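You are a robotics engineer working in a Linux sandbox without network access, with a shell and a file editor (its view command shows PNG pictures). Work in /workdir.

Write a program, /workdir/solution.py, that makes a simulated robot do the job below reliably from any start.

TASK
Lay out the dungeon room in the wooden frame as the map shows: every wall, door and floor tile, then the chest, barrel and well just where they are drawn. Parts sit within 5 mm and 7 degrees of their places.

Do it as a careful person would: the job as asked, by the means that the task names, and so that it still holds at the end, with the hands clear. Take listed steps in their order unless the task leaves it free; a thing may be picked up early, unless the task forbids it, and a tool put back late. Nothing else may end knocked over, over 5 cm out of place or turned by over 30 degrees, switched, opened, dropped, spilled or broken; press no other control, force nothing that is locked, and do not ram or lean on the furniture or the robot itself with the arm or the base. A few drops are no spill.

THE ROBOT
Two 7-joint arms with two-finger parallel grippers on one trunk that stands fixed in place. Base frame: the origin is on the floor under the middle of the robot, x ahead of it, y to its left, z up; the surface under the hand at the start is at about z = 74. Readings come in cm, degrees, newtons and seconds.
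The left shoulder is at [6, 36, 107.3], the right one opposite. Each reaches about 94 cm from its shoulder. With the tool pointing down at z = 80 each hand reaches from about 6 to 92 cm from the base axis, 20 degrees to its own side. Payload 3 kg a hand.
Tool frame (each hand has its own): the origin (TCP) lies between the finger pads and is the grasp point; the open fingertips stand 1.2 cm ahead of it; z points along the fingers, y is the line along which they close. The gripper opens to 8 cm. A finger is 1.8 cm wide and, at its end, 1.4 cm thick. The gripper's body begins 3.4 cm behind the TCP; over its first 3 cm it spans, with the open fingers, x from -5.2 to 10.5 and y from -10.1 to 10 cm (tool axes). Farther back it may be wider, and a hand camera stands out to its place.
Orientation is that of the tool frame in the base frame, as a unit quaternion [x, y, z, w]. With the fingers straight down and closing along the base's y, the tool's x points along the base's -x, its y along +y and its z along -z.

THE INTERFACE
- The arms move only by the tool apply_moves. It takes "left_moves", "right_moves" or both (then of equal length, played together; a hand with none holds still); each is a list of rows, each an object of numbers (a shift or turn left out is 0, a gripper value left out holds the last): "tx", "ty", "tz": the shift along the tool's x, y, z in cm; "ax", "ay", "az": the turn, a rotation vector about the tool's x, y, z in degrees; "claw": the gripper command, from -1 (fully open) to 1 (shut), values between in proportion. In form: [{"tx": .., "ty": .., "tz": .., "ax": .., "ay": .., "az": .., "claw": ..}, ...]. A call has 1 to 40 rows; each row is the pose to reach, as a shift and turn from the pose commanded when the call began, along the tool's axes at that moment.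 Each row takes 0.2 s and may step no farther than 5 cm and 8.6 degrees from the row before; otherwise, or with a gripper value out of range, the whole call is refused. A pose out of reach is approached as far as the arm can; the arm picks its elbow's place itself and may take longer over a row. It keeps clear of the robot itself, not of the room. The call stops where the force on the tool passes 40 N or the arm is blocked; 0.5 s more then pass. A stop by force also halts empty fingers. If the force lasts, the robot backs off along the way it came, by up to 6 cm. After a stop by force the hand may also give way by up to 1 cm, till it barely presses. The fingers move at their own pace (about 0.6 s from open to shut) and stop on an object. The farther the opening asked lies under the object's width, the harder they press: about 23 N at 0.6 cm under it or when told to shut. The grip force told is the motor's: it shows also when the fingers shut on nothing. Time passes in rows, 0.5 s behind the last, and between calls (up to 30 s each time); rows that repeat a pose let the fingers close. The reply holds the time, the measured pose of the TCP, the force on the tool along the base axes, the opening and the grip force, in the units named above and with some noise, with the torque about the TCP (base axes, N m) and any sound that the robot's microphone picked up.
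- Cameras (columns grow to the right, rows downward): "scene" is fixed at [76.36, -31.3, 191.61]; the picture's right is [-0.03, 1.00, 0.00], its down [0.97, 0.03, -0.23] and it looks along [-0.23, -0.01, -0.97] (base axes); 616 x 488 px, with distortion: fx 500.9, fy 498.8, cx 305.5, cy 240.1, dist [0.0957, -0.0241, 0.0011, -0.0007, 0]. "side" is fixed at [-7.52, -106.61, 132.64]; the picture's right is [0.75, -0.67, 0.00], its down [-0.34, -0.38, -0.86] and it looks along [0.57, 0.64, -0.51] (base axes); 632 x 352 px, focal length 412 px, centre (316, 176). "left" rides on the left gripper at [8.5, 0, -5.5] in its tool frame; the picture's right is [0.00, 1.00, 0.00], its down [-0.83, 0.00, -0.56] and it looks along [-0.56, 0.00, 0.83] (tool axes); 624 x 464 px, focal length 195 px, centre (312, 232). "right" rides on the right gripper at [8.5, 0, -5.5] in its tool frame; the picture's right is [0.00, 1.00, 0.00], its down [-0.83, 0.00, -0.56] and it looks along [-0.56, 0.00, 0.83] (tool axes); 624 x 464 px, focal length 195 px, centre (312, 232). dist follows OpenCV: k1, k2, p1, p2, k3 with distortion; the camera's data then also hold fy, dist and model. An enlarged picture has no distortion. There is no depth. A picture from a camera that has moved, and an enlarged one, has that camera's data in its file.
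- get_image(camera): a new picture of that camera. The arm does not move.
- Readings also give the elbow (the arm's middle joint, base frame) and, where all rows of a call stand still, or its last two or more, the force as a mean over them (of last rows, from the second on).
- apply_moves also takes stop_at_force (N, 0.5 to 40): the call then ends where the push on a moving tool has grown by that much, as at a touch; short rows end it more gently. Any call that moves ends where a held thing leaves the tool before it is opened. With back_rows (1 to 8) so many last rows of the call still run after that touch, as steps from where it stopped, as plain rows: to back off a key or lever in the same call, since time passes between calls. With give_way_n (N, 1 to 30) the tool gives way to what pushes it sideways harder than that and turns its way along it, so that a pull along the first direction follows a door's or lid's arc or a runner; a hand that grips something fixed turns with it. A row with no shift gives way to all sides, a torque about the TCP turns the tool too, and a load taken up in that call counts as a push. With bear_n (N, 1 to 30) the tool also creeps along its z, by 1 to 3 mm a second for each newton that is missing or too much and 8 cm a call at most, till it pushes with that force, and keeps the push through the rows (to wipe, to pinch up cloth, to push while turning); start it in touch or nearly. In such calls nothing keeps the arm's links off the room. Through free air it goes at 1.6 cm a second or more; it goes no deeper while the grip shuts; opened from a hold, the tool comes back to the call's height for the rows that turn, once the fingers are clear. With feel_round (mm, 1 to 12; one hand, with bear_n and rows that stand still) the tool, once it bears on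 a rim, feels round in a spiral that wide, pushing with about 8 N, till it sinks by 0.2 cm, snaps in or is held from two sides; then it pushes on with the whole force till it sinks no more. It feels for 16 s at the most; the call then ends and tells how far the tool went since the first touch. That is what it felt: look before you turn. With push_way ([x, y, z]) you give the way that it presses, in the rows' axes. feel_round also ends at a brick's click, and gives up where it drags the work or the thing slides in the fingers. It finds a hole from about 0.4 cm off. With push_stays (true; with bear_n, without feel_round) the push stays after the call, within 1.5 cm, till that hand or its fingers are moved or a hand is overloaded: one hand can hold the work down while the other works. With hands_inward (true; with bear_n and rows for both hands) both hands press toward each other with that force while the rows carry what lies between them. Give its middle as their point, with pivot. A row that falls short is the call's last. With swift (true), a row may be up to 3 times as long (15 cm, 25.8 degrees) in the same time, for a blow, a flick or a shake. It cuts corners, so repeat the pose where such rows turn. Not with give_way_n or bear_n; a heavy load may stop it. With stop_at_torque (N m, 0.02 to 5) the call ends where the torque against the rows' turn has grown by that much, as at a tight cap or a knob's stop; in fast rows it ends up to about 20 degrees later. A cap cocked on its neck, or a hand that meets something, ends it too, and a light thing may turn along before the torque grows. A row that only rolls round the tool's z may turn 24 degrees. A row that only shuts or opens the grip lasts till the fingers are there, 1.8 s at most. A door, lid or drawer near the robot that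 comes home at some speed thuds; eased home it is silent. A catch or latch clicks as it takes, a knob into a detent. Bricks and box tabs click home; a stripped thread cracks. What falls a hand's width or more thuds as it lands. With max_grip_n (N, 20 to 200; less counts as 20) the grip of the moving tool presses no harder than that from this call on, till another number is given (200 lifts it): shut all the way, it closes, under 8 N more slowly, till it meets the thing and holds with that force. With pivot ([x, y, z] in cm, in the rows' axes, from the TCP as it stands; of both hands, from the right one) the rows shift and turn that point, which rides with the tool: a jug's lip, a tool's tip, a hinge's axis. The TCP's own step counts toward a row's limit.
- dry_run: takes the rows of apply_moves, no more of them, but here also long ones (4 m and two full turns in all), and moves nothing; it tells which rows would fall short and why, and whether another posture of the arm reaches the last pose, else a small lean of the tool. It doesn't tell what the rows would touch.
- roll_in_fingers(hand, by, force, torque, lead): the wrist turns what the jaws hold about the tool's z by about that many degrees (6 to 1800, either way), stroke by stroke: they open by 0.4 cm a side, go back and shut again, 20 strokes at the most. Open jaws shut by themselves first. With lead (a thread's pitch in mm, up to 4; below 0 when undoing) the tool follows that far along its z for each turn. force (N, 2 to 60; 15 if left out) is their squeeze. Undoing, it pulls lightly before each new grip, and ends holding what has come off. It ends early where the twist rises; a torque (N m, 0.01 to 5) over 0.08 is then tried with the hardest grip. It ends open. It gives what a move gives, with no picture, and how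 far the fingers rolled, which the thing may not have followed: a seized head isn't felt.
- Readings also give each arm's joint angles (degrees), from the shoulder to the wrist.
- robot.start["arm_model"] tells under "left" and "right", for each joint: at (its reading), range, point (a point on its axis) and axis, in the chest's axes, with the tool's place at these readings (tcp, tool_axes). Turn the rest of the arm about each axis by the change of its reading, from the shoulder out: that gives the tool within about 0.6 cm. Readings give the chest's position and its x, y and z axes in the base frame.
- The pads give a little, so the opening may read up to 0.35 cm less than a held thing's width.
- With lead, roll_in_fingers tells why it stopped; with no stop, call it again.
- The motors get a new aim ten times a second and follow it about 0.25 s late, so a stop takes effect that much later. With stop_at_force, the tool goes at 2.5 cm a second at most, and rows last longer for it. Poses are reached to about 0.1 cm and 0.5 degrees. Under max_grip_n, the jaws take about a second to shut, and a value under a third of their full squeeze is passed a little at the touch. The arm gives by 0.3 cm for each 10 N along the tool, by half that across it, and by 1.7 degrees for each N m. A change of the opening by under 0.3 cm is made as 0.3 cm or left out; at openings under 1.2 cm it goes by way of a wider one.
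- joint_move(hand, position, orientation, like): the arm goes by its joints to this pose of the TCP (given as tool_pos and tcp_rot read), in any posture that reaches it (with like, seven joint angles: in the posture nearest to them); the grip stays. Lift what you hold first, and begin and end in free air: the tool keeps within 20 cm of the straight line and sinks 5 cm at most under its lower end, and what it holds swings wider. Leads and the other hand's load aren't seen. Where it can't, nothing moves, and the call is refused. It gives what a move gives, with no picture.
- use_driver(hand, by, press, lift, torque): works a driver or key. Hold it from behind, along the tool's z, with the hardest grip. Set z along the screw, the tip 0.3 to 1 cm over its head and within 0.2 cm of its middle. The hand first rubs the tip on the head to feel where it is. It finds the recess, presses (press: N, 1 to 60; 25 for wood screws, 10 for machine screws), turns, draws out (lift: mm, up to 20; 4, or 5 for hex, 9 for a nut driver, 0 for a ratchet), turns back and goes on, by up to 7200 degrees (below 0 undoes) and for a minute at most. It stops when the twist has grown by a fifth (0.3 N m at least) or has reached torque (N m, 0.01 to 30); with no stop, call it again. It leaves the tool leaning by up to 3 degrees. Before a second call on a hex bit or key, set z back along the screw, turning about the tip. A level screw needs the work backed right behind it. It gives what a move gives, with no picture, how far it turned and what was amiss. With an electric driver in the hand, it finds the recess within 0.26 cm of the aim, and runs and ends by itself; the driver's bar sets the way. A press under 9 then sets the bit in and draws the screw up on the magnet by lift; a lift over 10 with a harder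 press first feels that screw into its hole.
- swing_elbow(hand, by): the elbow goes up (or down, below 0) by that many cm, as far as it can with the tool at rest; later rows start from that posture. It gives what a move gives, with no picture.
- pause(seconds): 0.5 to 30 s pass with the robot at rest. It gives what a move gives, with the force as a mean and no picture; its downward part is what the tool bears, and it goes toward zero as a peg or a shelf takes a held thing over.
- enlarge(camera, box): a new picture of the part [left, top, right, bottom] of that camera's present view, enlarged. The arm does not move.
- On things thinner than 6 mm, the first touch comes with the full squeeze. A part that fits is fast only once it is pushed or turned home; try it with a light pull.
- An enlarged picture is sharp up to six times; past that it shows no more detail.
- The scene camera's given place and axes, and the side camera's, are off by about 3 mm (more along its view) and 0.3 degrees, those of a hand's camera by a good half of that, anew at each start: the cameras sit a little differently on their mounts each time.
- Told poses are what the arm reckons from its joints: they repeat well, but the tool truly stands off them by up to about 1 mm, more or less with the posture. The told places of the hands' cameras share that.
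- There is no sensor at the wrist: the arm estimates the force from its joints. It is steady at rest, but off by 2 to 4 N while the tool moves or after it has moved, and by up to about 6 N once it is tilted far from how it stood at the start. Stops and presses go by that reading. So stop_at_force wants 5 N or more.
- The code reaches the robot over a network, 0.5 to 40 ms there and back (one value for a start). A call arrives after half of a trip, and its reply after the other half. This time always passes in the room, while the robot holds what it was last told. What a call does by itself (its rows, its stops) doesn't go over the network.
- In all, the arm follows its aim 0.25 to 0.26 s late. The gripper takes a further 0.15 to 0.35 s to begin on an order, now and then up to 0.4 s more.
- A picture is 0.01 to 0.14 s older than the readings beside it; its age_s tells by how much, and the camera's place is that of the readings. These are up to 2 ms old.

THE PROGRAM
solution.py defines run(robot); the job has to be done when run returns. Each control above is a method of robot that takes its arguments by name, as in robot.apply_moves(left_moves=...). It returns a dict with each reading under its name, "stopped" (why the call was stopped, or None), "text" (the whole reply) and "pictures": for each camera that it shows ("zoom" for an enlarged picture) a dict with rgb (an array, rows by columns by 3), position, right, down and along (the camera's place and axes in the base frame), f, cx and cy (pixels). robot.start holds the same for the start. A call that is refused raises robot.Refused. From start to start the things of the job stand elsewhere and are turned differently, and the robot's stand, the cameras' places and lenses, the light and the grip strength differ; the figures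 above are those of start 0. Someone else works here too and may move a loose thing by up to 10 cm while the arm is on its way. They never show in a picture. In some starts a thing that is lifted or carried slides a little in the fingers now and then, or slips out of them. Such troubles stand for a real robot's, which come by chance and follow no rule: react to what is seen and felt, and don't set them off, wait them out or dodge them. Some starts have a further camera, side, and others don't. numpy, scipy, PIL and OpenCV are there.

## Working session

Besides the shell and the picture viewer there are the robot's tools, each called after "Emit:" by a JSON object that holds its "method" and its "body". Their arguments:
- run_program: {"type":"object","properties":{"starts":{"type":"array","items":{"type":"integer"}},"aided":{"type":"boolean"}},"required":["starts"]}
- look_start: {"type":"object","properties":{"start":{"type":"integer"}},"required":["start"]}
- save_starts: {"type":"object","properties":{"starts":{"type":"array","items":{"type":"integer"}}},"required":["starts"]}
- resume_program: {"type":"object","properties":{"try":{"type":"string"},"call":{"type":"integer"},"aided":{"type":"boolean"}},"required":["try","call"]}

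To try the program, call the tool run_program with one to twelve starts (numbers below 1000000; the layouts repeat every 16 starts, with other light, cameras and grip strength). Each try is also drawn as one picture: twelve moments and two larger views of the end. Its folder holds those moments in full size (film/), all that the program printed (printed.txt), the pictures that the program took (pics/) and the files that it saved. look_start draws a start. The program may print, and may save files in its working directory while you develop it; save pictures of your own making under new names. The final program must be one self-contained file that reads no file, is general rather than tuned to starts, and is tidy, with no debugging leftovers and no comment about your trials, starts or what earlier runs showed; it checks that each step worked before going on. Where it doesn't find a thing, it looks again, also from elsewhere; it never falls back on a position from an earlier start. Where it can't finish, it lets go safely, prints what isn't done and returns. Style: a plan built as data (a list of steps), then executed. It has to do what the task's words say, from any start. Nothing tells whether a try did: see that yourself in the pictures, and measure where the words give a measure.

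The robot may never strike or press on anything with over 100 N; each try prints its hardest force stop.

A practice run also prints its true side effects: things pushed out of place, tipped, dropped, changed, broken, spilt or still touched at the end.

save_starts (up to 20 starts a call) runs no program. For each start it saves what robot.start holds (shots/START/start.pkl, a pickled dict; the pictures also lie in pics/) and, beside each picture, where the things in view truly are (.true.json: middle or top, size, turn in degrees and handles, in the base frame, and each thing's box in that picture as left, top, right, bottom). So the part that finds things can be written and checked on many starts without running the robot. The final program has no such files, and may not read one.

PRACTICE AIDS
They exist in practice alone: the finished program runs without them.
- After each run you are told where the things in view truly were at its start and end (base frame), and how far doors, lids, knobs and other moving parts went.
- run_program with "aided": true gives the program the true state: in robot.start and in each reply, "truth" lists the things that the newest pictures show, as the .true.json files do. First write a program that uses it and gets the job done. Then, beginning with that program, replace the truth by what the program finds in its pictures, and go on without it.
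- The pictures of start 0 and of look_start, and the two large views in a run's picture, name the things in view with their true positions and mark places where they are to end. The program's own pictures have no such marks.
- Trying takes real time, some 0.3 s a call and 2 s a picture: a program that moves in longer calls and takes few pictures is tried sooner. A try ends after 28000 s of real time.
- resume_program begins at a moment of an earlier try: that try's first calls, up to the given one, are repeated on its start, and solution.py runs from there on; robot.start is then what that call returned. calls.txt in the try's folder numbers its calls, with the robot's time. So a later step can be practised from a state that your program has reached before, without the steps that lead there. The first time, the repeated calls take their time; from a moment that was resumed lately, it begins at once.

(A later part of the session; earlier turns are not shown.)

Emit:
{"method": "run_program", "body": {"starts": [110,111,112,113,114,115,116,117,118,119]}}

```text
start 110: the program ran to its end; ended at 757 s after 445 calls; force stops 0; side effects: none; picture: runs/035_start110/film.png
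truly, at the start (base frame, cm): flagstone tile middle [37.3, -39.0, 74.4], turned -141.0 degrees; iron grate tile middle [43.7, -53.2, 74.4], turned -37.0 degrees; flagstone tile middle [67.1, -12.5, 74.4], turned 166.0 degrees; flagstone tile middle [54.1, -49.1, 74.4], turned 29.0 degrees; straight wall tile middle [74.0, 4.4, 76.9], turned -156.0 degrees; double door corner tile middle [65.1, -49.0, 76.9], turned -158.0 degrees; blind corner tile middle [80.6, 13.2, 76.9], turned -132.0 degrees; straight wall tile middle [42.7, -67.1, 76.9], turned -70.0 degrees; straight wall tile middle [44.7, -11.2, 76.9], turned 46.0 degrees; door wall tile middle [56.3, -70.4, 76.9], turned 103.0 degrees; straight wall tile middle [55.0, -17.1, 76.9], turned 90.0 degrees; straight wall tile middle [75.5, -59.7, 76.9], turned -65.0 degrees; straight wall tile middle [61.6, 7.0, 76.9], turned -176.0 degrees; blind corner tile middle [61.3, -57.9, 76.9], turned 69.0 degrees; door wall tile middle [52.4, 2.3, 76.9], turned -137.0 degrees; blind corner tile middle [76.4, -68.4, 76.9], turned -32.0 degrees
truly, at the end (base frame, cm): flagstone tile middle [58.7, -34.7, 75.3], turned -179.0 degrees; iron grate tile middle [63.7, -34.7, 75.3], turned 1.0 degrees; flagstone tile middle [63.9, -29.5, 75.3], turned -179.0 degrees; flagstone tile middle [58.8, -29.6, 75.3], turned 91.0 degrees; straight wall tile middle [58.8, -24.5, 77.8], turned 1.0 degrees; double door corner tile middle [69.0, -24.4, 77.8], turned -89.0 degrees; blind corner tile middle [53.7, -24.4, 77.8], turned 0.0 degrees; straight wall tile middle [58.7, -39.8, 77.8], turned -179.0 degrees; straight wall tile middle [63.9, -24.5, 77.8], turned 1.0 degrees; door wall tile middle [63.8, -39.8, 77.8], turned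 -179.0 degrees; straight wall tile middle [68.8, -34.6, 77.8], turned -89.0 degrees; straight wall tile middle [53.6, -34.6, 77.8], turned 90.0 degrees; straight wall tile middle [69.0, -29.5, 77.8], turned -89.0 degrees; blind corner tile middle [68.9, -39.7, 77.8], turned -179.0 degrees; door wall tile middle [53.6, -29.5, 77.8], turned 90.0 degrees; blind corner tile middle [53.6, -39.7, 77.8], turned 90.0 degrees
the chest at (2.6, 2.6): the chest slipped out of the fingers
The room is laid out.

start 111: the program ran to its end; ended at 999 s after 534 calls; force stops 0; side effects: none; picture: runs/035_start111/film.png
truly, at the start (base frame, cm): flagstone tile middle [45.2, -24.0, 74.4], turned 84.0 degrees; iron grate tile middle [62.2, -53.6, 74.4], turned 55.0 degrees; flagstone tile middle [53.7, 5.3, 74.4], turned -95.0 degrees; flagstone tile middle [78.5, -62.7, 74.4], turned 19.0 degrees; straight wall tile middle [59.3, -15.9, 76.9], turned -7.0 degrees; double door corner tile middle [68.7, -62.3, 76.9], turned -151.0 degrees; blind corner tile middle [32.8, -21.0, 76.9], turned -56.0 degrees; straight wall tile middle [34.8, -80.5, 76.9], turned -123.0 degrees; straight wall tile middle [75.0, -4.2, 76.9], turned -8.0 degrees; door wall tile middle [55.3, -76.3, 76.9], turned -65.0 degrees; straight wall tile middle [68.2, -13.9, 76.9], turned -103.0 degrees; straight wall tile middle [72.3, -53.3, 76.9], turned -47.0 degrees; straight wall tile middle [64.1, -2.2, 76.9], turned 60.0 degrees; blind corner tile middle [53.4, -59.7, 76.9], turned -165.0 degrees; door wall tile middle [37.8, -12.4, 76.9], turned 70.0 degrees; blind corner tile middle [65.0, -81.9, 76.9], turned -88.0 degrees
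truly, at the end (base frame, cm): flagstone tile middle [63.9, -34.5, 75.3], turned 91.0 degrees; iron grate tile middle [63.8, -39.6, 75.3], turned 1.0 degrees; flagstone tile middle [58.7, -34.5, 75.3], turned -89.0 degrees; flagstone tile middle [58.7, -39.6, 75.3], turned 91.0 degrees; straight wall tile middle [69.0, -34.5, 77.8], turned -90.0 degrees; double door corner tile middle [68.9, -29.4, 77.8], turned -90.0 degrees; blind corner tile middle [53.7, -44.6, 77.8], turned 90.0 degrees; straight wall tile middle [53.6, -39.5, 77.8], turned 90.0 degrees; straight wall tile middle [58.7, -29.4, 77.8], turned 0.0 degrees; door wall tile middle [63.8, -44.8, 77.8], turned 180.0 degrees; straight wall tile middle [68.9, -39.5, 77.8], turned -90.0 degrees; straight wall tile middle [58.7, -44.8, 77.8], turned 180.0 degrees; straight wall tile middle [63.8, -29.4, 77.8], turned 0.0 degrees; blind corner tile middle [68.9, -44.7, 77.8], turned 180.0 degrees; door wall tile middle [53.6, -34.4, 77.8], turned 90.0 degrees; blind corner tile middle [53.6, -29.3, 77.8], turned 0.0 degrees
keeping the barrel in reach: the barrel was dragged, as it could not be taken where it lay
picking up what fell: the barrel is let go on its edge or side
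The room is laid out.

start 112: the program ran to its end; ended at 710 s after 401 calls; force stops 0; side effects: none; picture: runs/035_start112/film.png
truly, at the start (base frame, cm): flagstone tile middle [62.7, -14.4, 74.4], turned 11.0 degrees; iron grate tile middle [40.9, -48.1, 74.4], turned 131.0 degrees; flagstone tile middle [51.7, -17.5, 74.4], turned -11.0 degrees; flagstone tile middle [76.3, -63.0, 74.4], turned 100.0 degrees; straight wall tile middle [63.5, -5.9, 76.9], turned -167.0 degrees; double door corner tile middle [50.8, -55.4, 76.9], turned 133.0 degrees; blind corner tile middle [38.4, -10.8, 76.9], turned -160.0 degrees; straight wall tile middle [41.7, -37.6, 76.9], turned -90.0 degrees; straight wall tile middle [47.6, 9.8, 76.9], turned -176.0 degrees; door wall tile middle [52.1, -70.4, 76.9], turned 39.0 degrees; straight wall tile middle [41.2, -25.0, 76.9], turned -88.0 degrees; straight wall tile middle [34.4, -73.1, 76.9], turned -121.0 degrees; straight wall tile middle [59.0, 11.0, 76.9], turned 130.0 degrees; blind corner tile middle [66.3, -54.9, 76.9], turned 29.0 degrees; door wall tile middle [76.6, 1.7, 76.9], turned 119.0 degrees; blind corner tile middle [30.6, -44.7, 76.9], turned -159.0 degrees
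truly, at the end (base frame, cm): flagstone tile middle [58.7, -39.6, 75.3], turned -90.0 degrees; iron grate tile middle [63.8, -39.6, 75.3], turned 91.0 degrees; flagstone tile middle [63.8, -34.5, 75.3], turned 1.0 degrees; flagstone tile middle [58.7, -34.5, 75.3], turned 91.0 degrees; straight wall tile middle [58.7, -44.8, 77.8], turned 180.0 degrees; double door corner tile middle [68.9, -29.4, 77.8], turned -89.0 degrees; blind corner tile middle [53.6, -44.6, 77.8], turned 90.0 degrees; straight wall tile middle [68.9, -39.6, 77.8], turned -89.0 degrees; straight wall tile middle [58.7, -29.4, 77.8], turned 1.0 degrees; door wall tile middle [63.8, -44.7, 77.8], turned 180.0 degrees; straight wall tile middle [69.0, -34.5, 77.8], turned -89.0 degrees; straight wall tile middle [53.6, -39.5, 77.8], turned 90.0 degrees; straight wall tile middle [63.8, -29.4, 77.8], turned 1.0 degrees; blind corner tile middle [68.9, -44.7, 77.8], turned -180.0 degrees; door wall tile middle [53.6, -34.5, 77.8], turned 90.0 degrees; blind corner tile middle [53.6, -29.4, 77.8], turned 0.0 degrees
The room is laid out.

start 113: the program ran to its end; ended at 809 s after 460 calls; force stops 0; side effects: none; picture: runs/035_start113/film.png
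truly, at the start (base frame, cm): flagstone tile middle [46.6, -6.3, 74.4], turned -153.0 degrees; iron grate tile middle [61.6, -61.0, 74.4], turned -155.0 degrees; flagstone tile middle [65.4, -2.5, 74.4], turned -115.0 degrees; flagstone tile middle [51.3, -55.4, 74.4], turned 145.0 degrees; straight wall tile middle [40.8, -27.4, 76.9], turned 59.0 degrees; double door corner tile middle [52.6, -81.1, 76.9], turned -170.0 degrees; blind corner tile middle [57.7, -16.1, 76.9], turned 86.0 degrees; straight wall tile middle [65.6, -77.9, 76.9], turned 146.0 degrees; straight wall tile middle [41.4, -16.5, 76.9], turned 167.0 degrees; door wall tile middle [41.4, -70.4, 76.9], turned -157.0 degrees; straight wall tile middle [70.4, -18.6, 76.9], turned -163.0 degrees; straight wall tile middle [45.1, -38.3, 76.9], turned 83.0 degrees; straight wall tile middle [77.2, 3.4, 76.9], turned -66.0 degrees; blind corner tile middle [74.8, -83.2, 76.9], turned -36.0 degrees; door wall tile middle [37.2, -5.5, 76.9], turned 143.0 degrees; blind corner tile middle [76.6, -70.2, 76.9], turned -118.0 degrees
truly, at the end (base frame, cm): flagstone tile middle [63.6, -39.6, 75.3], turned 180.0 degrees; iron grate tile middle [68.7, -39.7, 75.3], turned 180.0 degrees; flagstone tile middle [63.7, -34.5, 75.3], turned -90.0 degrees; flagstone tile middle [68.9, -34.5, 75.3], turned -179.0 degrees; straight wall tile middle [68.8, -29.4, 77.8], turned 1.0 degrees; double door corner tile middle [73.9, -29.4, 77.8], turned -89.0 degrees; blind corner tile middle [74.0, -44.7, 77.8], turned 180.0 degrees; straight wall tile middle [63.8, -44.7, 77.8], turned 180.0 degrees; straight wall tile middle [63.7, -29.4, 77.8], turned 0.0 degrees; door wall tile middle [68.9, -44.8, 77.8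], turned 180.0 degrees; straight wall tile middle [73.9, -39.6, 77.8], turned -89.0 degrees; straight wall tile middle [74.0, -34.5, 77.8], turned -89.0 degrees; straight wall tile middle [58.5, -39.6, 77.8], turned 90.0 degrees; blind corner tile middle [58.6, -29.4, 77.8], turned 0.0 degrees; door wall tile middle [58.5, -34.5, 77.8], turned 90.0 degrees; blind corner tile middle [58.7, -44.7, 77.8], turned 90.0 degrees
the wall at (-7.6, -2.5): the wall slipped out of the fingers
the corner at (-7.6, 7.6): the corner slipped out of the fingers
The room is laid out.

start 114: the program ran to its end; ended at 888 s after 509 calls; force stops 0; side effects: none; picture: runs/035_start114/film.png
truly, at the start (base frame, cm): flagstone tile middle [36.4, -18.1, 74.4], turned -144.0 degrees; iron grate tile middle [39.7, -32.6, 74.4], turned -113.0 degrees; flagstone tile middle [55.1, 8.2, 74.4], turned 21.0 degrees; flagstone tile middle [74.5, -79.7, 74.4], turned -24.0 degrees; straight wall tile middle [63.6, 5.8, 76.9], turned -131.0 degrees; double door corner tile middle [54.3, -75.6, 76.9], turned 84.0 degrees; blind corner tile middle [70.3, -19.5, 76.9], turned -2.0 degrees; straight wall tile middle [38.4, -74.9, 76.9], turned -57.0 degrees; straight wall tile middle [47.3, -7.7, 76.9], turned -174.0 degrees; door wall tile middle [51.6, -87.1, 76.9], turned 12.0 degrees; straight wall tile middle [58.9, -17.0, 76.9], turned 59.0 degrees; straight wall tile middle [66.2, -67.7, 76.9], turned 162.0 degrees; straight wall tile middle [82.4, -0.4, 76.9], turned -25.0 degrees; blind corner tile middle [42.5, -57.0, 76.9], turned 9.0 degrees; door wall tile middle [47.7, 4.6, 76.9], turned 179.0 degrees; blind corner tile middle [56.1, -58.7, 76.9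], turned -32.0 degrees
truly, at the end (base frame, cm): flagstone tile middle [63.9, -34.5, 75.3], turned 180.0 degrees; iron grate tile middle [63.8, -39.6, 75.3], turned -1.0 degrees; flagstone tile middle [58.8, -34.5, 75.3], turned 0.0 degrees; flagstone tile middle [58.8, -39.6, 75.3], turned 89.0 degrees; straight wall tile middle [63.8, -29.4, 77.8], turned 0.0 degrees; double door corner tile middle [68.9, -29.5, 77.8], turned -90.0 degrees; blind corner tile middle [53.6, -29.5, 77.8], turned 0.0 degrees; straight wall tile middle [58.7, -29.3, 77.8], turned 0.0 degrees; straight wall tile middle [69.0, -34.6, 77.8], turned -90.0 degrees; door wall tile middle [53.7, -34.6, 77.8], turned 90.0 degrees; straight wall tile middle [69.0, -39.6, 77.8], turned -90.0 degrees; straight wall tile middle [58.7, -44.7, 77.8], turned 179.0 degrees; straight wall tile middle [53.6, -39.7, 77.8], turned 90.0 degrees; blind corner tile middle [53.6, -44.7, 77.8], turned 90.0 degrees; door wall tile middle [63.8, -44.7, 77.8], turned 180.0 degrees; blind corner tile middle [68.9, -44.7, 77.8], turned 180.0 degrees
the grate at (2.5, -2.5): the grate slipped out of the fingers
the wall at (-2.5, 7.6): the wall has shifted too far in the fingers
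recovering: the wall is not where it was seen
The room is laid out.

start 115: the program ran to its end; ended at 716 s after 429 calls; force stops 0; side effects: none; picture: runs/035_start115/film.png
truly, at the start (base frame, cm): flagstone tile middle [76.7, -5.2, 74.4], turned -90.0 degrees; iron grate tile middle [61.6, -72.0, 74.4], turned -114.0 degrees; flagstone tile middle [39.9, 2.3, 74.4], turned -132.0 degrees; flagstone tile middle [45.3, -37.0, 74.4], turned 26.0 degrees; straight wall tile middle [68.2, 2.5, 76.9], turned -140.0 degrees; double door corner tile middle [84.3, -72.1, 76.9], turned 2.0 degrees; blind corner tile middle [57.9, -9.7, 76.9], turned -95.0 degrees; straight wall tile middle [46.7, -51.4, 76.9], turned -142.0 degrees; straight wall tile middle [53.7, 10.3, 76.9], turned -90.0 degrees; door wall tile middle [62.2, -53.0, 76.9], turned 37.0 degrees; straight wall tile middle [49.7, -6.1, 76.9], turned -90.0 degrees; straight wall tile middle [72.3, -56.8, 76.9], turned 4.0 degrees; straight wall tile middle [43.2, -16.4, 76.9], turned -100.0 degrees; blind corner tile middle [47.1, -73.8, 76.9], turned -59.0 degrees; door wall tile middle [73.7, -16.0, 76.9], turned 36.0 degrees; blind corner tile middle [53.2, -62.0, 76.9], turned -50.0 degrees
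truly, at the end (base frame, cm): flagstone tile middle [58.7, -34.6, 75.3], turned -180.0 degrees; iron grate tile middle [63.8, -34.7, 75.3], turned -90.0 degrees; flagstone tile middle [58.8, -29.5, 75.3], turned -90.0 degrees; flagstone tile middle [63.9, -29.5, 75.3], turned 0.0 degrees; straight wall tile middle [58.7, -24.4, 77.8], turned 0.0 degrees; double door corner tile middle [68.9, -24.4, 77.8], turned -91.0 degrees; blind corner tile middle [53.6, -39.7, 77.8], turned 90.0 degrees; straight wall tile middle [68.8, -34.6, 77.8], turned -90.0 degrees; straight wall tile middle [53.5, -34.5, 77.8], turned 90.0 degrees; door wall tile middle [63.8, -39.8, 77.8], turned -180.0 degrees; straight wall tile middle [58.7, -39.8, 77.8], turned -180.0 degrees; straight wall tile middle [63.8, -24.4, 77.8], turned 0.0 degrees; straight wall tile middle [69.0, -29.5, 77.8], turned -90.0 degrees; blind corner tile middle [53.6, -24.4, 77.8], turned 0.0 degrees; door wall tile middle [53.6, -29.5, 77.8], turned 90.0 degrees; blind corner tile middle [68.9, -39.7, 77.8], turned -180.0 degrees
the flagstone at (2.5, 2.5): the flagstone was not between the fingers
The room is laid out.

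start 116: the program ran to its end; ended at 739 s after 424 calls; force stops 0; side effects: none; picture: runs/035_start116/film.png
truly, at the start (base frame, cm): flagstone tile middle [40.0, -41.5, 74.4], turned 19.0 degrees; iron grate tile middle [49.2, -60.0, 74.4], turned 164.0 degrees; flagstone tile middle [68.4, -14.6, 74.4], turned -152.0 degrees; flagstone tile middle [34.9, -65.0, 74.4], turned -41.0 degrees; straight wall tile middle [42.5, -25.9, 76.9], turned -39.0 degrees; double door corner tile middle [61.8, -53.9, 76.9], turned -13.0 degrees; blind corner tile middle [71.1, 7.5, 76.9], turned 167.0 degrees; straight wall tile middle [70.8, -61.4, 76.9], turned 176.0 degrees; straight wall tile middle [78.8, -6.3, 76.9], turned -3.0 degrees; door wall tile middle [59.3, -84.2, 76.9], turned -101.0 degrees; straight wall tile middle [37.8, -11.0, 76.9], turned -48.0 degrees; straight wall tile middle [80.8, -74.2, 76.9], turned 59.0 degrees; straight wall tile middle [60.3, -5.7, 76.9], turned 22.0 degrees; blind corner tile middle [41.0, -50.5, 76.9], turned -61.0 degrees; door wall tile middle [52.3, 8.7, 76.9], turned -63.0 degrees; blind corner tile middle [68.5, -70.2, 76.9], turned 43.0 degrees
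truly, at the end (base frame, cm): flagstone tile middle [58.7, -34.4, 75.3], turned 90.0 degrees; iron grate tile middle [63.8, -39.5, 75.3], turned -180.0 degrees; flagstone tile middle [63.8, -34.4, 75.3], turned -180.0 degrees; flagstone tile middle [58.7, -39.5, 75.3], turned 0.0 degrees; straight wall tile middle [68.9, -34.5, 77.8], turned -90.0 degrees; double door corner tile middle [68.9, -29.4, 77.8], turned -90.0 degrees; blind corner tile middle [53.5, -29.4, 77.8], turned 0.0 degrees; straight wall tile middle [68.9, -39.6, 77.8], turned -90.0 degrees; straight wall tile middle [58.7, -29.3, 77.8], turned 0.0 degrees; door wall tile middle [63.8, -44.6, 77.8], turned 180.0 degrees; straight wall tile middle [58.7, -44.6, 77.8], turned 180.0 degrees; straight wall tile middle [53.6, -39.6, 77.8], turned 90.0 degrees; straight wall tile middle [63.8, -29.3, 77.8], turned 0.0 degrees; blind corner tile middle [53.6, -44.6, 77.8], turned 90.0 degrees; door wall tile middle [53.6, -34.5, 77.8], turned 90.0 degrees; blind corner tile middle [68.8, -44.7, 77.8], turned 180.0 degrees
the wall at (7.6, 2.5): something by the wall has moved
The room is laid out.

start 117: the program ran to its end; ended at 728 s after 406 calls; force stops 0; side effects: none; picture: runs/035_start117/film.png
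truly, at the start (base frame, cm): flagstone tile middle [48.4, -31.0, 74.4], turned -3.0 degrees; iron grate tile middle [57.1, -57.0, 74.4], turned -20.0 degrees; flagstone tile middle [77.0, -17.1, 74.4], turned -151.0 degrees; flagstone tile middle [70.1, -54.7, 74.4], turned 64.0 degrees; straight wall tile middle [46.0, -41.0, 76.9], turned -49.0 degrees; double door corner tile middle [81.6, -72.6, 76.9], turned 12.0 degrees; blind corner tile middle [65.1, -18.6, 76.9], turned 46.0 degrees; straight wall tile middle [66.9, -77.0, 76.9], turned -171.0 degrees; straight wall tile middle [39.6, -9.7, 76.9], turned 177.0 degrees; door wall tile middle [45.0, -52.9, 76.9], turned -180.0 degrees; straight wall tile middle [69.6, 4.4, 76.9], turned -172.0 degrees; straight wall tile middle [68.8, -68.5, 76.9], turned -37.0 degrees; straight wall tile middle [61.4, 10.0, 76.9], turned -87.0 degrees; blind corner tile middle [79.2, -58.1, 76.9], turned -14.0 degrees; door wall tile middle [85.7, -0.1, 76.9], turned 146.0 degrees; blind corner tile middle [57.0, -80.9, 76.9], turned -137.0 degrees
truly, at the end (base frame, cm): flagstone tile middle [63.8, -39.6, 75.3], turned 90.0 degrees; iron grate tile middle [68.9, -39.7, 75.3], turned -90.0 degrees; flagstone tile middle [68.9, -34.6, 75.3], turned -179.0 degrees; flagstone tile middle [63.7, -34.4, 75.3], turned 90.0 degrees; straight wall tile middle [74.0, -39.6, 77.8], turned -89.0 degrees; double door corner tile middle [73.9, -29.4, 77.8], turned -90.0 degrees; blind corner tile middle [58.6, -44.7, 77.8], turned 90.0 degrees; straight wall tile middle [63.7, -44.7, 77.8], turned 180.0 degrees; straight wall tile middle [63.7, -29.3, 77.8], turned 0.0 degrees; door wall tile middle [68.8, -44.8, 77.8],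 turned 180.0 degrees; straight wall tile middle [68.8, -29.4, 77.8], turned 0.0 degrees; straight wall tile middle [74.0, -34.5, 77.8], turned -89.0 degrees; straight wall tile middle [58.6, -39.7, 77.8], turned 90.0 degrees; blind corner tile middle [73.9, -44.7, 77.8], turned 180.0 degrees; door wall tile middle [58.6, -34.6, 77.8], turned 90.0 degrees; blind corner tile middle [58.6, -29.5, 77.8], turned 0.0 degrees
The room is laid out.

start 118: the program ran to its end; ended at 798 s after 451 calls; force stops 0; side effects: none; picture: runs/035_start118/film.png
truly, at the start (base frame, cm): flagstone tile middle [40.0, -21.1, 74.4], turned -1.0 degrees; iron grate tile middle [39.7, -65.0, 74.4], turned 92.0 degrees; flagstone tile middle [72.0, -15.3, 74.4], turned -105.0 degrees; flagstone tile middle [49.2, -62.2, 74.4], turned -52.0 degrees; straight wall tile middle [39.3, -33.3, 76.9], turned 145.0 degrees; double door corner tile middle [66.5, -71.8, 76.9], turned 18.0 degrees; blind corner tile middle [62.1, -15.7, 76.9], turned -48.0 degrees; straight wall tile middle [62.5, -60.2, 76.9], turned 92.0 degrees; straight wall tile middle [90.4, -6.3, 76.9], turned 122.0 degrees; door wall tile middle [29.3, -58.2, 76.9], turned -49.0 degrees; straight wall tile middle [60.4, -5.1, 76.9], turned -84.0 degrees; straight wall tile middle [71.7, -57.6, 76.9], turned -139.0 degrees; straight wall tile middle [51.8, -10.3, 76.9], turned -57.0 degrees; blind corner tile middle [83.7, -74.1, 76.9], turned 112.0 degrees; door wall tile middle [70.1, -1.9, 76.9], turned -15.0 degrees; blind corner tile middle [50.3, -82.1, 76.9], turned 63.0 degrees
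truly, at the end (base frame, cm): flagstone tile middle [63.9, -34.5, 75.3], turned 0.0 degrees; iron grate tile middle [63.8, -39.6, 75.3], turned 89.0 degrees; flagstone tile middle [58.7, -39.6, 75.3], turned 179.0 degrees; flagstone tile middle [58.7, -34.4, 75.3], turned -90.0 degrees; straight wall tile middle [58.7, -29.3, 77.8], turned 0.0 degrees; double door corner tile middle [68.9, -29.4, 77.8], turned -90.0 degrees; blind corner tile middle [68.8, -44.6, 77.8], turned -180.0 degrees; straight wall tile middle [58.7, -44.7, 77.8], turned 180.0 degrees; straight wall tile middle [53.6, -39.5, 77.8], turned 90.0 degrees; door wall tile middle [53.6, -34.4, 77.8], turned 90.0 degrees; straight wall tile middle [68.9, -34.5, 77.8], turned -90.0 degrees; straight wall tile middle [69.0, -39.6, 77.8], turned -90.0 degrees; straight wall tile middle [63.8, -29.4, 77.8], turned 0.0 degrees; blind corner tile middle [53.6, -29.3, 77.8], turned 0.0 degrees; door wall tile middle [63.8, -44.8, 77.8], turned -180.0 degrees; blind corner tile middle [53.5, -44.6, 77.8], turned 90.0 degrees
the wall at (-7.6, -2.5): the hand fell short
The room is laid out.

start 119: the program ran to its end; ended at 744 s after 418 calls; force stops 0; side effects: none; picture: runs/035_start119/film.png
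truly, at the start (base frame, cm): flagstone tile middle [38.5, -24.5, 74.4], turned 80.0 degrees; iron grate tile middle [43.9, -41.3, 74.4], turned 178.0 degrees; flagstone tile middle [52.5, -4.0, 74.4], turned 154.0 degrees; flagstone tile middle [32.5, -66.8, 74.4], turned 27.0 degrees; straight wall tile middle [59.4, -17.6, 76.9], turned 144.0 degrees; double door corner tile middle [38.8, -32.7, 76.9], turned 3.0 degrees; blind corner tile middle [62.5, -4.2, 76.9], turned 22.0 degrees; straight wall tile middle [52.3, -73.2, 76.9], turned 151.0 degrees; straight wall tile middle [70.5, -15.0, 76.9], turned -4.0 degrees; door wall tile middle [71.4, -54.5, 76.9], turned -114.0 degrees; straight wall tile middle [83.8, -8.0, 76.9], turned 151.0 degrees; straight wall tile middle [43.8, -59.8, 76.9], turned -152.0 degrees; straight wall tile middle [49.1, 6.8, 76.9], turned 17.0 degrees; blind corner tile middle [66.9, -65.3, 76.9], turned -135.0 degrees; door wall tile middle [74.8, 5.3, 76.9], turned -89.0 degrees; blind corner tile middle [57.3, -61.8, 76.9], turned -58.0 degrees
truly, at the end (base frame, cm): flagstone tile middle [58.7, -39.7, 75.3], turned -90.0 degrees; iron grate tile middle [63.8, -39.7, 75.3], turned 180.0 degrees; flagstone tile middle [63.7, -34.6, 75.3], turned -179.0 degrees; flagstone tile middle [58.7, -34.5, 75.3], turned 1.0 degrees; straight wall tile middle [68.9, -34.5, 77.8], turned -90.0 degrees; double door corner tile middle [68.9, -29.5, 77.8], turned -90.0 degrees; blind corner tile middle [53.6, -29.4, 77.8], turned 0.0 degrees; straight wall tile middle [58.7, -29.3, 77.8], turned 0.0 degrees; straight wall tile middle [68.9, -39.6, 77.8], turned -90.0 degrees; door wall tile middle [63.8, -44.8, 77.8], turned 180.0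 degrees; straight wall tile middle [53.6, -39.6, 77.8], turned 90.0 degrees; straight wall tile middle [58.7, -44.8, 77.8], turned -180.0 degrees; straight wall tile middle [63.8, -29.4, 77.8], turned 0.0 degrees; blind corner tile middle [68.9, -44.7, 77.8], turned -180.0 degrees; door wall tile middle [53.5, -34.5, 77.8], turned 90.0 degrees; blind corner tile middle [53.6, -44.6, 77.8], turned 90.0 degrees
The room is laid out.
```

```bash
cd /workdir/dev; cat t47.py; python t47.py 035 1 2>&1 | tail -20; grep -n -B8 -A12 "SHORT" ../runs/035_start118/log.txt | cut -c1-260 | head -50
```

```text
from data import *
ims=[]
for path in sorted(glob.glob('runs/'+sys.argv[1]+'*')):
    try: d,view=run_log(path)
    except Exception: continue
    l=[l for l in d['log'] if l['tag']=='revise'][-1]
    v=view(l['views'][int(sys.argv[2])]); F=d['frame']
    bs=[B(k,F@upright(x,y,PAVING,yaw)) for k,x,y,yaw in (('chest',2.585,2.585,90),('barrel',-2.585,2.585,0),('well',-2.585,-2.585,0))]
    c=v.project(F[:3,3]+1.5*UP); s=v.scale(F[:3,3]); r=6.2*s; k=400/(2*r)
    M=np.array([[k,0,200-k*c[0]],[0,k,200-k*c[1]]])
    im=cv2.warpAffine((v.rgb*1.3).clip(0,255).astype(np.uint8),M,(400,400),flags=cv2.INTER_CUBIC)
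    for b in bs:
        px=v.project(b.solids[0])@M[:,:2].T+M[:,2]
        cv2.polylines(im,[np.round(cv2.convexHull(np.float32(px))*16).astype(np.int32)],True,(255,255,0),1,cv2.LINE_AA,4)
    cv2.putText(im,path[9:],(4,18),0,.6,(0,255,255),2); cv2.line(im,(5,390),(5+int(0.5*s*k),390),(0,255,255),3)
    ims.append(im)
lib.save('dev/o.png',lib.sheet(ims,4,1))
Traceback (most recent call last):
  File "/workdir/dev/t47.py", line 17, in <module>
    lib.save('dev/o.png',lib.sheet(ims,4,1))
                         ~~~~~~~~~^^^^^^^^^
  File "/workdir/dev/lib.py", line 40, in sheet
    H=max(i.shape[0] for i in ims);W=max(i.shape[1] for i in ims)
ValueError: max() iterable argument is empty
109-[406 p85]   skin 0.73 in hand axes [ 0.    0.   -0.01 -0.   -0.03 -0.  ] at [-2.56  7.6   0.01 -0.17 -0.19  0.36]
110-[406 p85]   seat True [-0.03  0.01  0.01 -0.17 -0.19  0.36] [0.6, 0.2, 1.7]
111-[409 p85]   grip 1.86 -> 1.87 0.0 [0.8, 0.4, 0.2]
112-[410 p86]   skin 0.71 in hand axes [-0.01  0.07  0.   -0.    0.    0.52] at [-2.57  7.67 -0.    0.01 -0.   -0.16]
113-[410 p86] STEP #17 the wall at (-7.6, -2.5) j [15. 21. -5.] off [ 0.03 -0.   -0.03]
114-[410 p86]  MOVE wall (90.2,-6.3,74.1 y122 t0) hand [ -6.  -4. -58.] -> (65.4,1.1,74.1 y150 t0) [ -4.  -6. -30.] w1.06 c14.5 s-15,-1 way0.0 ASIDE
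115-[415 p87]   fit 0.99 moved [-0.04 -0.1  -0.84]
116-[420 p87]   grip 0 -> 1.06 29.6 [0.1, -0.2, 7.2]
117:[424 p87]   SHORT [ 62.85   0.26  81.54  44.71 166.85  -2.93] [ 62.67   0.11  81.05  45.06 166.88  -3.12] [46.1, 41.6, -13.7, 100.6, 3.8, 35.8, 63.1] clock: 423.7
118-left_tool_pos: [29.97, 34.01, 111.99]
119-left_tcp_rot: [0.0, 1.0, 0.0, 0.0]
120-left_ft_force: [0.6, 0.2, 0.4]
121-left_mean force: [0.49, 0.3, 0.4]
122-left_wrist_torque: [-0.01, 0.19, 0.1]
123-left_openin
124-[424 p87] TROUBLE the hand fell short [62.67  0.11 81.05]
125-[424 p87] STEP #18 recovering j [ 46.  42. -14.] off [-0.03 -0.04 -0.01]
126-[430 p87]   grip 1.86 -> 1.86 0.1 [0.8, -0.1, -0.2]
127-[432 p88]   fit 0.99 moved [-0.03 -0.09 -0.01]
128-[432 p88] STEP #19 recovering j [ 50.  41. -14.] off [-0.03 -0.06  0.01]
129-[458 p100]   through []
```

```bash
cd /workdir; grep -n "" runs/035_start111/log.txt | sed -n 1,75p | cut -c1-230
```

```text
1:[25 p7] STEP #0 finding the pieces j [-21. -15.  33.] off [ 0.1   0.02 -0.03]
2:[82 p22] recognise 97s 19 corner(32.8,-21.0,-56) corner(53.4,-59.7,-166) wall?(34.9,-80.3,-124) door corner(68.7,-62.3,-152) None(37.8,-12.5,69) wall(68.3,-13.8,-104) wall(64.1,-2.2,60) wall(59.3,-15.9,-7) corner(65.0,-81.8,-88)
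3:[128 p25] recognise 41s 19 corner(32.8,-21.1,-56) corner(53.4,-59.7,-166) wall(34.9,-80.4,-124) door(37.8,-12.5,69) wall(68.3,-13.8,-104) door corner(68.7,-62.3,-152) wall(64.1,-2.2,60) wall(59.3,-15.9,-7) corner(65.0,-81.8,-88)
4:[128 p25] STEP #1 the flagstone at (2.5, 2.5) j [-12.  33. -30.] off [-0.02 -0.01  0.01]
5:[128 p25]  MOVE flagstone (45.2,-24.0,74.1 y-6 t0) hand [-0. -0. -6.] -> (63.8,-34.5,75.0 y0 t0) [ 0. -0.  0.] w5.08 c0.0 s0,0 way0.6 
6:[150 p26]   fit 0.98 moved [-0.02 -0.03  0.47]
7:[156 p26]   grip 0 -> 4.95 43.3 [-0.4, 0.2, 0.5]
8:[156 p27]   fit 0.96 moved [ 0.05 -0.02  0.04]
9:[160 p28]   skin 0.88 in hand axes [-0.    0.   -0.01 -0.    0.11 -0.  ] at [ 2.99  2.99  2.06 -0.2  -0.16 -0.13]
10:[167 p29]   skin 0.91 in hand axes [-0.    0.    0.01 -0.   -0.01  0.  ] at [ 2.57  2.6  -0.01 -0.02  0.24  0.39]
11:[167 p29]   seat True [ 0.04  0.07 -0.01 -0.02  0.24  0.39] [1.2, 0.8, 0.9]
12:[173 p29]   grip 5.88 -> 5.85 0.0 [1.2, 0.5, 0.0]
13:[175 p30]   skin 0.82 in hand axes [-0.03  0.   -0.    0.   -0.   -0.09] at [ 2.6   2.6   0.    0.   -0.    0.49]
14:[175 p30] STEP #2 the grate at (2.5, -2.5) j [ 16.  28. -14.] off [-0.01 -0.01 -0.01]
15:[175 p30]  MOVE grate (62.2,-53.7,74.1 y55 t0) hand [  4.   6. -35.] -> (63.8,-39.5,75.0 y0 t0) [  7.   0. -90.] w5.08 c2.9 s0,0 way0.6 
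16:[191 p31]   fit 0.83 moved [ 0.06  0.   -0.22]
17:[196 p31]   grip 0 -> 4.95 43.4 [1.1, 2.2, -1.9]
18:[196 p32]   fit 0.99 moved [-0.05 -0.06  0.11]
19:[201 p33]   skin 0.92 in hand axes [-0.    0.   -0.02  0.    0.08 -0.  ] at [ 3.04 -2.95  2.01 -0.04  0.28 -0.09]
20:[207 p34]   skin 0.88 in hand axes [-0.    0.    0.   -0.    0.23  0.  ] at [ 2.6  -2.55  0.02  0.21 -0.18 -0.06]
21:[207 p34]   seat True [ 0.07 -0.02  0.02  0.21 -0.18 -0.06] [-0.7, 1.3, 1.9]
22:[209 p34]   grip 5.88 -> 5.85 0.0 [-0.1, 1.6, -0.5]
23:[211 p35]   skin 0.86 in hand axes [-0.01 -0.01  0.   -0.    0.    0.22] at [ 2.59 -2.56 -0.    0.    0.03 -0.28]
24:[211 p35] STEP #3 the flagstone at (-2.5, 2.5) j [ 14.  29. -20.] off [ 0.07  0.06 -0.  ]
25:[211 p35]  MOVE flagstone (53.7,5.2,74.1 y-5 t0) hand [-0. -0. -5.] -> (58.7,-34.5,75.0 y0 t0) [ 0. -0.  0.] w5.08 c0.0 s0,0 way0.6 
26:[216 p36]   fit 0.99 moved [-0.02  0.07  0.09]
27:[222 p36]   grip 0 -> 4.95 42.8 [-0.1, 2.1, -1.1]
28:[222 p37]   fit 0.93 moved [ 0.03  0.03 -0.06]
29:[228 p38]   skin 0.87 in hand axes [-0.    0.   -0.    0.    0.17 -0.  ] at [-3.12  2.96  2.11  0.1  -0.03 -0.49]
30:[233 p38]   STOP stopped in row 17 (right hand): the force on the tool changed by as much as was asked; the commanded pose now  [ 58.7  -34.45  76.48] [0.0, 0.4, -0.1] 4.95
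31:[233 p39]   skin 0.91 in hand axes [-0.    0.   -0.01  0.   -0.1   0.  ] at [-2.56  2.56  0.03 -0.33  0.02  0.52]
32:[233 p39]   seat True [-0.03  0.03  0.03 -0.33  0.02  0.52] [0.0, 0.4, -0.1]
33:[235 p39]   grip 5.88 -> 5.85 0.1 [0.0, 0.5, -0.4]
34:[237 p40]   skin 0.79 in hand axes [-0.09 -0.01 -0.   -0.    0.    0.01] at [-2.47  2.55 -0.   -0.   -0.    0.51]
35:[237 p40] STEP #4 the flagstone at (-2.5, -2.5) j [ 5. 21. -3.] off [-0.01 -0.02 -0.01]
36:[237 p40]  MOVE door corner (68.7,-62.3,74.1 y-152 t0) hand [ 0. -0. 28.] -> (65.3,-67.5,74.1 y-150 t0) [ 0. -0. 30.] w1.06 c0.0 s0,0 way0.0 ASIDE
37:[246 p41]   fit 1.00 moved [-0.06  0.12  1.11]
38:[250 p41]   grip 0 -> 1.06 43.0 [1.7, 0.2, -0.3]
39:[257 p41]   grip 1.86 -> 1.86 0.1 [1.3, 0.1, -0.8]
40:[258 p42]   fit 1.00 moved [0.   0.08 0.59]
41:[258 p42] STEP #5 the flagstone at (-2.5, -2.5) j [-28.  42.  -1.] off [-0.01 -0.05  0.05]
42:[258 p42]  MOVE wall (72.3,-53.3,74.1 y-45 t0) hand [ -0.  -0. -45.] -> (37.7,-45.1,74.1 y-60 t0) [ -0.  -0. -60.] w1.06 c0.0 s0,0 way0.0 ASIDE
43:[266 p43]   fit 0.97 moved [-0.04  0.06 -3.28]
44:[270 p43]   grip 0 -> 1.07 42.7 [0.5, 1.0, 0.3]
45:[277 p43]   STOP stopped in row 9 (right hand): the force on the tool changed by as much as was asked; the commanded pose now l [ 39.46 -44.19  79.18] [0.4, 0.2, 0.6] 1.07
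46:[278 p43]   grip 1.86 -> 1.87 0.0 [0.2, 0.4, 0.5]
47:[280 p44]   fit 1.00 moved [ 0.07  0.03 -0.4 ]
48:[280 p44] STEP #6 the flagstone at (-2.5, -2.5) j [ 11.   0. -25.] off [ 0.01  0.06 -0.02]
49:[280 p44]  MOVE flagstone (78.5,-62.7,74.1 y20 t0) hand [ 0. -0. 20.] -> (58.7,-41.7,75.0 y90 t0) [ 0.  0. 90.] w5.08 c1.9 s0,0 way0.6 
50:[285 p45]   fit 0.95 moved [ 0.02 -0.01 -0.41]
51:[291 p45]   grip 0 -> 4.95 42.7 [1.9, 0.1, -0.2]
52:[291 p46]   fit 0.98 moved [ 0.04 -0.    0.13]
53:[296 p47]   skin 0.74 in hand axes [ 0.    0.    0.   -0.   -0.24 -0.  ] at [-2.99 -5.33  2.06  0.07 -0.26 89.84]
54:[301 p48]   skin 0.84 in hand axes [ 0.    0.   -0.    0.   -0.03  0.  ] at [-2.53 -4.73 -0.01  0.19 -0.29 90.34]
55:[301 p48]   seat True [ 0.    0.   -0.01 -0.07 -0.31  0.34] [-0.9, 0.6, 3.3]
56:[303 p48]   grip 5.88 -> 5.85 0.1 [-0.5, 0.4, 1.0]
57:[305 p49]   skin 0.76 in hand axes [-0.02 -0.04  0.    0.    0.    0.01] at [-2.5  -4.71 -0.    0.   -0.   90.33]
58:[305 p49] STEP #7 pushing the flagstone at (-2.5, -2.5) home j [-19.  22.  10.] off [ 0.04 -0.11 -0.  ]
59:[315 p51]   skin 0.95 in hand axes [-0.13 -0.01 -0.    0.   -0.   -0.35] at [-2.51 -2.4  -0.   -0.    0.   90.35]
60:[315 p51] STEP #8 checking the floor j [-18.  27.   9.] off [ 0.02 -0.1  -0.01]
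61:[339 p63]   through []
62:[339 p63]  REVISE 0s at [ 61.2 -37.   75. ] [52, 56, 60] [] lost []
63:[339 p63] STEP #10 keeping the chest in reach j [ 8. 15. -7.] off [ 0.08  0.03 -0.01]
64:[339 p63] STEP #11 keeping the barrel in reach j [ 8. 15. -7.] off [ 0.08  0.03 -0.01]
65:[339 p63]   DRAG barrel 15 (array([  34.74,  -41.59, -152.07]), array([-6.93, -4.  ,  0.  ]), np.float64(0.07726892738756419), [])
66:[357 p64]   fit 1.00 moved [-0.13 -0.08 -0.91]
67:[372 p64] TROUBLE the barrel was dragged, as it could not be taken where it lay [ 81.42 -66.58  75.49]
68:[372 p64] STEP #12 recovering j [-41.  56.   9.] off [0.17 0.05 0.09]
69:[397 p76]   through []
70:[397 p76]   colour barrel 0.89 (87.8,-63.2,75.2 y114 t90)
71:[397 p76]  REVISE 3s at [ 81.4 -66.6  75.5] [65, 69, 73] ['barrel(81.5,-66.6,74.1 y-1 t0)->(87.8,-63.2,75.2 y114 t90)'] lost []
72:[397 p76] STEP #13 picking up what fell j [-41.  42.  23.] off [ 0.04 -0.09 -0.03]
73:[397 p76]  MOVE barrel (87.8,-63.2,75.2 y114 t90) hand [  26.  -46. -150.] -> (40.0,7.9,74.3 y-90 t15) [ -5. -23.   3.] w2.14 c4.7 s0.0,0 way0.0 ASIDE
74:[412 p77]   fit 0.98 moved [0.06 0.   0.  ]
75:[419 p77]   grip 0 -> 1.97 42.9 [2.3, 0.4, -1.0]
```

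```bash
cd /workdir; python dev/t47.py 035 1 2>&1 | tail -20; grep -n "" runs/035_start111/log.txt | sed -n 76,110p | cut -c1-230
```

```text
76:[436 p77]   STOP stopped in row 9 (right hand): the force on the tool changed by as much as was asked; the commanded pose now l [39.61  7.93 76.38] [1.7, 0.1, -2.1] 1.97
77:[437 p77]   grip 2.94 -> 2.97 0.1 [1.7, 0.2, -2.2]
78:[439 p77] TROUBLE the barrel is let go on its edge or side [40.33  7.94 75.64]
79:[439 p77] STEP #14 recovering j [ 72.  24. -18.] off [0.2  0.03 0.12]
80:[466 p89]   through []
81:[466 p89]   colour barrel 0.49 (40.5,28.4,75.2 y94 t90)
82:[466 p89]  REVISE 2s at [40.3  7.9 75.6] [78, 82, 86] [] lost ['barrel']
83:[466 p89] STEP #15 finding the pieces j [27. 19. 24.] off [ 0.14 -0.06 -0.04]
84:[528 p104] recognise 14s 15 corner(32.8,-21.0,-56) door corner(65.3,-67.5,-150) None(37.8,-45.1,-60) corner(53.4,-59.7,-166) wall?(35.0,-80.4,-125) None(37.8,-12.4,69) wall(68.3,-13.8,-104) wall(64.1,-2.2,61) wall(59.3,-15.9,-7
85:[560 p108] recognise 13s 15 wall(37.8,-45.1,-60) corner(32.8,-21.1,-56) corner(53.4,-59.7,-166) door corner(65.3,-67.5,-150) wall(34.9,-80.4,-125) door(37.8,-12.5,69) wall(68.3,-13.8,-104) wall(64.1,-2.2,61) wall(59.3,-15.9,-7)
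86:[560 p108] STEP #16 keeping the barrel in reach j [-21.  30. -20.] off [-0.01 -0.03  0.01]
87:[560 p108] STEP #17 keeping the well in reach j [-21.  30. -20.] off [-0.01 -0.03  0.01]
88:[560 p108] STEP #18 the wall at (7.6, -2.5) j [-21.  30. -20.] off [-0.01 -0.03  0.01]
89:[560 p108]  MOVE wall (68.3,-13.8,74.1 y-104 t0) hand [ 0. -0. 76.] -> (68.8,-39.5,75.0 y-90 t0) [ 0.  0. 90.] w1.06 c0.0 s0,0 way0.0 
90:[579 p109]   fit 0.97 moved [ 0.14 -0.01  1.51]
91:[583 p109]   grip 0 -> 1.06 42.4 [-0.6, 1.9, -0.4]
92:[583 p110]   fit 0.98 moved [-0.02  0.01  0.18]
93:[588 p111]   skin 0.85 in hand axes [ 0.    0.    0.01 -0.   -0.35 -0.  ] at [  9.58  -4.54   2.02   4.1   -3.55 -90.04]
94:[594 p112]   skin 0.90 in hand axes [ 0.    0.   -0.01  0.    0.17  0.  ] at [  7.58  -2.59   0.03  -0.05  -0.47 -90.02]
95:[594 p112]   seat True [ 0.06 -0.01  0.03  0.27 -0.33 -0.02] [0.4, 0.8, -1.6]
96:[595 p112]   grip 1.86 -> 1.86 0.0 [0.6, 1.2, -1.3]
97:[596 p113]   skin 0.90 in hand axes [-0.03 -0.06  0.    0.    0.   -0.05] at [  7.64  -2.56   0.    -0.    -0.   -89.97]
98:[596 p113] STEP #19 the wall at (7.6, 2.5) j [-4. 36.  1.] off [ 0.04 -0.1  -0.02]
99:[596 p113]  MOVE wall (59.3,-15.9,74.1 y-7 t0) hand [  0.   0. 173.] -> (68.8,-34.5,75.0 y-90 t0) [ 0.  0. 90.] w1.06 c0.0 s0,0 way0.0 
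100:[601 p114]   fit 0.99 moved [ 0.03 -0.02  0.37]
101:[605 p114]   grip 0 -> 1.06 43.4 [0.5, 0.6, 0.6]
102:[605 p115]   fit 0.99 moved [ 0.02 -0.02 -0.18]
103:[609 p116]   skin 0.71 in hand axes [-0.    0.   -0.   -0.   -0.15 -0.  ] at [  9.47   4.48   2.09   3.74  -3.87 -89.9 ]
104:[614 p117]   skin 0.52 in hand axes [ 0.    0.   -0.02  0.    0.   -0.  ] at [  7.62   2.54   0.03  -0.08  -0.06 -89.98]
105:[614 p117]   seat True [-0.01  0.03  0.03 -0.01 -0.09  0.02] [0.5, 0.1, 1.2]
106:[616 p117]   grip 1.86 -> 1.86 0.0 [0.9, 0.0, -1.0]
107:[617 p118]   skin 0.58 in hand axes [-0.05  0.04  0.   -0.    0.   -0.1 ] at [  7.59   2.58  -0.    -0.     0.   -89.88]
108:[617 p118] STEP #20 the door at (2.5, -7.6) j [ 1. 36.  1.] off [ 0.02 -0.09  0.02]
109:[617 p118]  MOVE door (55.3,-76.2,74.1 y-66 t0) hand [  0.   0. 114.] -> (63.8,-44.6,75.0 y-180 t0) [ 0. -0.  0.] w1.06 c0.0 s0,0 way0.0 
110:[622 p119]   fit 0.97 moved [0.16 0.03 1.01]
```

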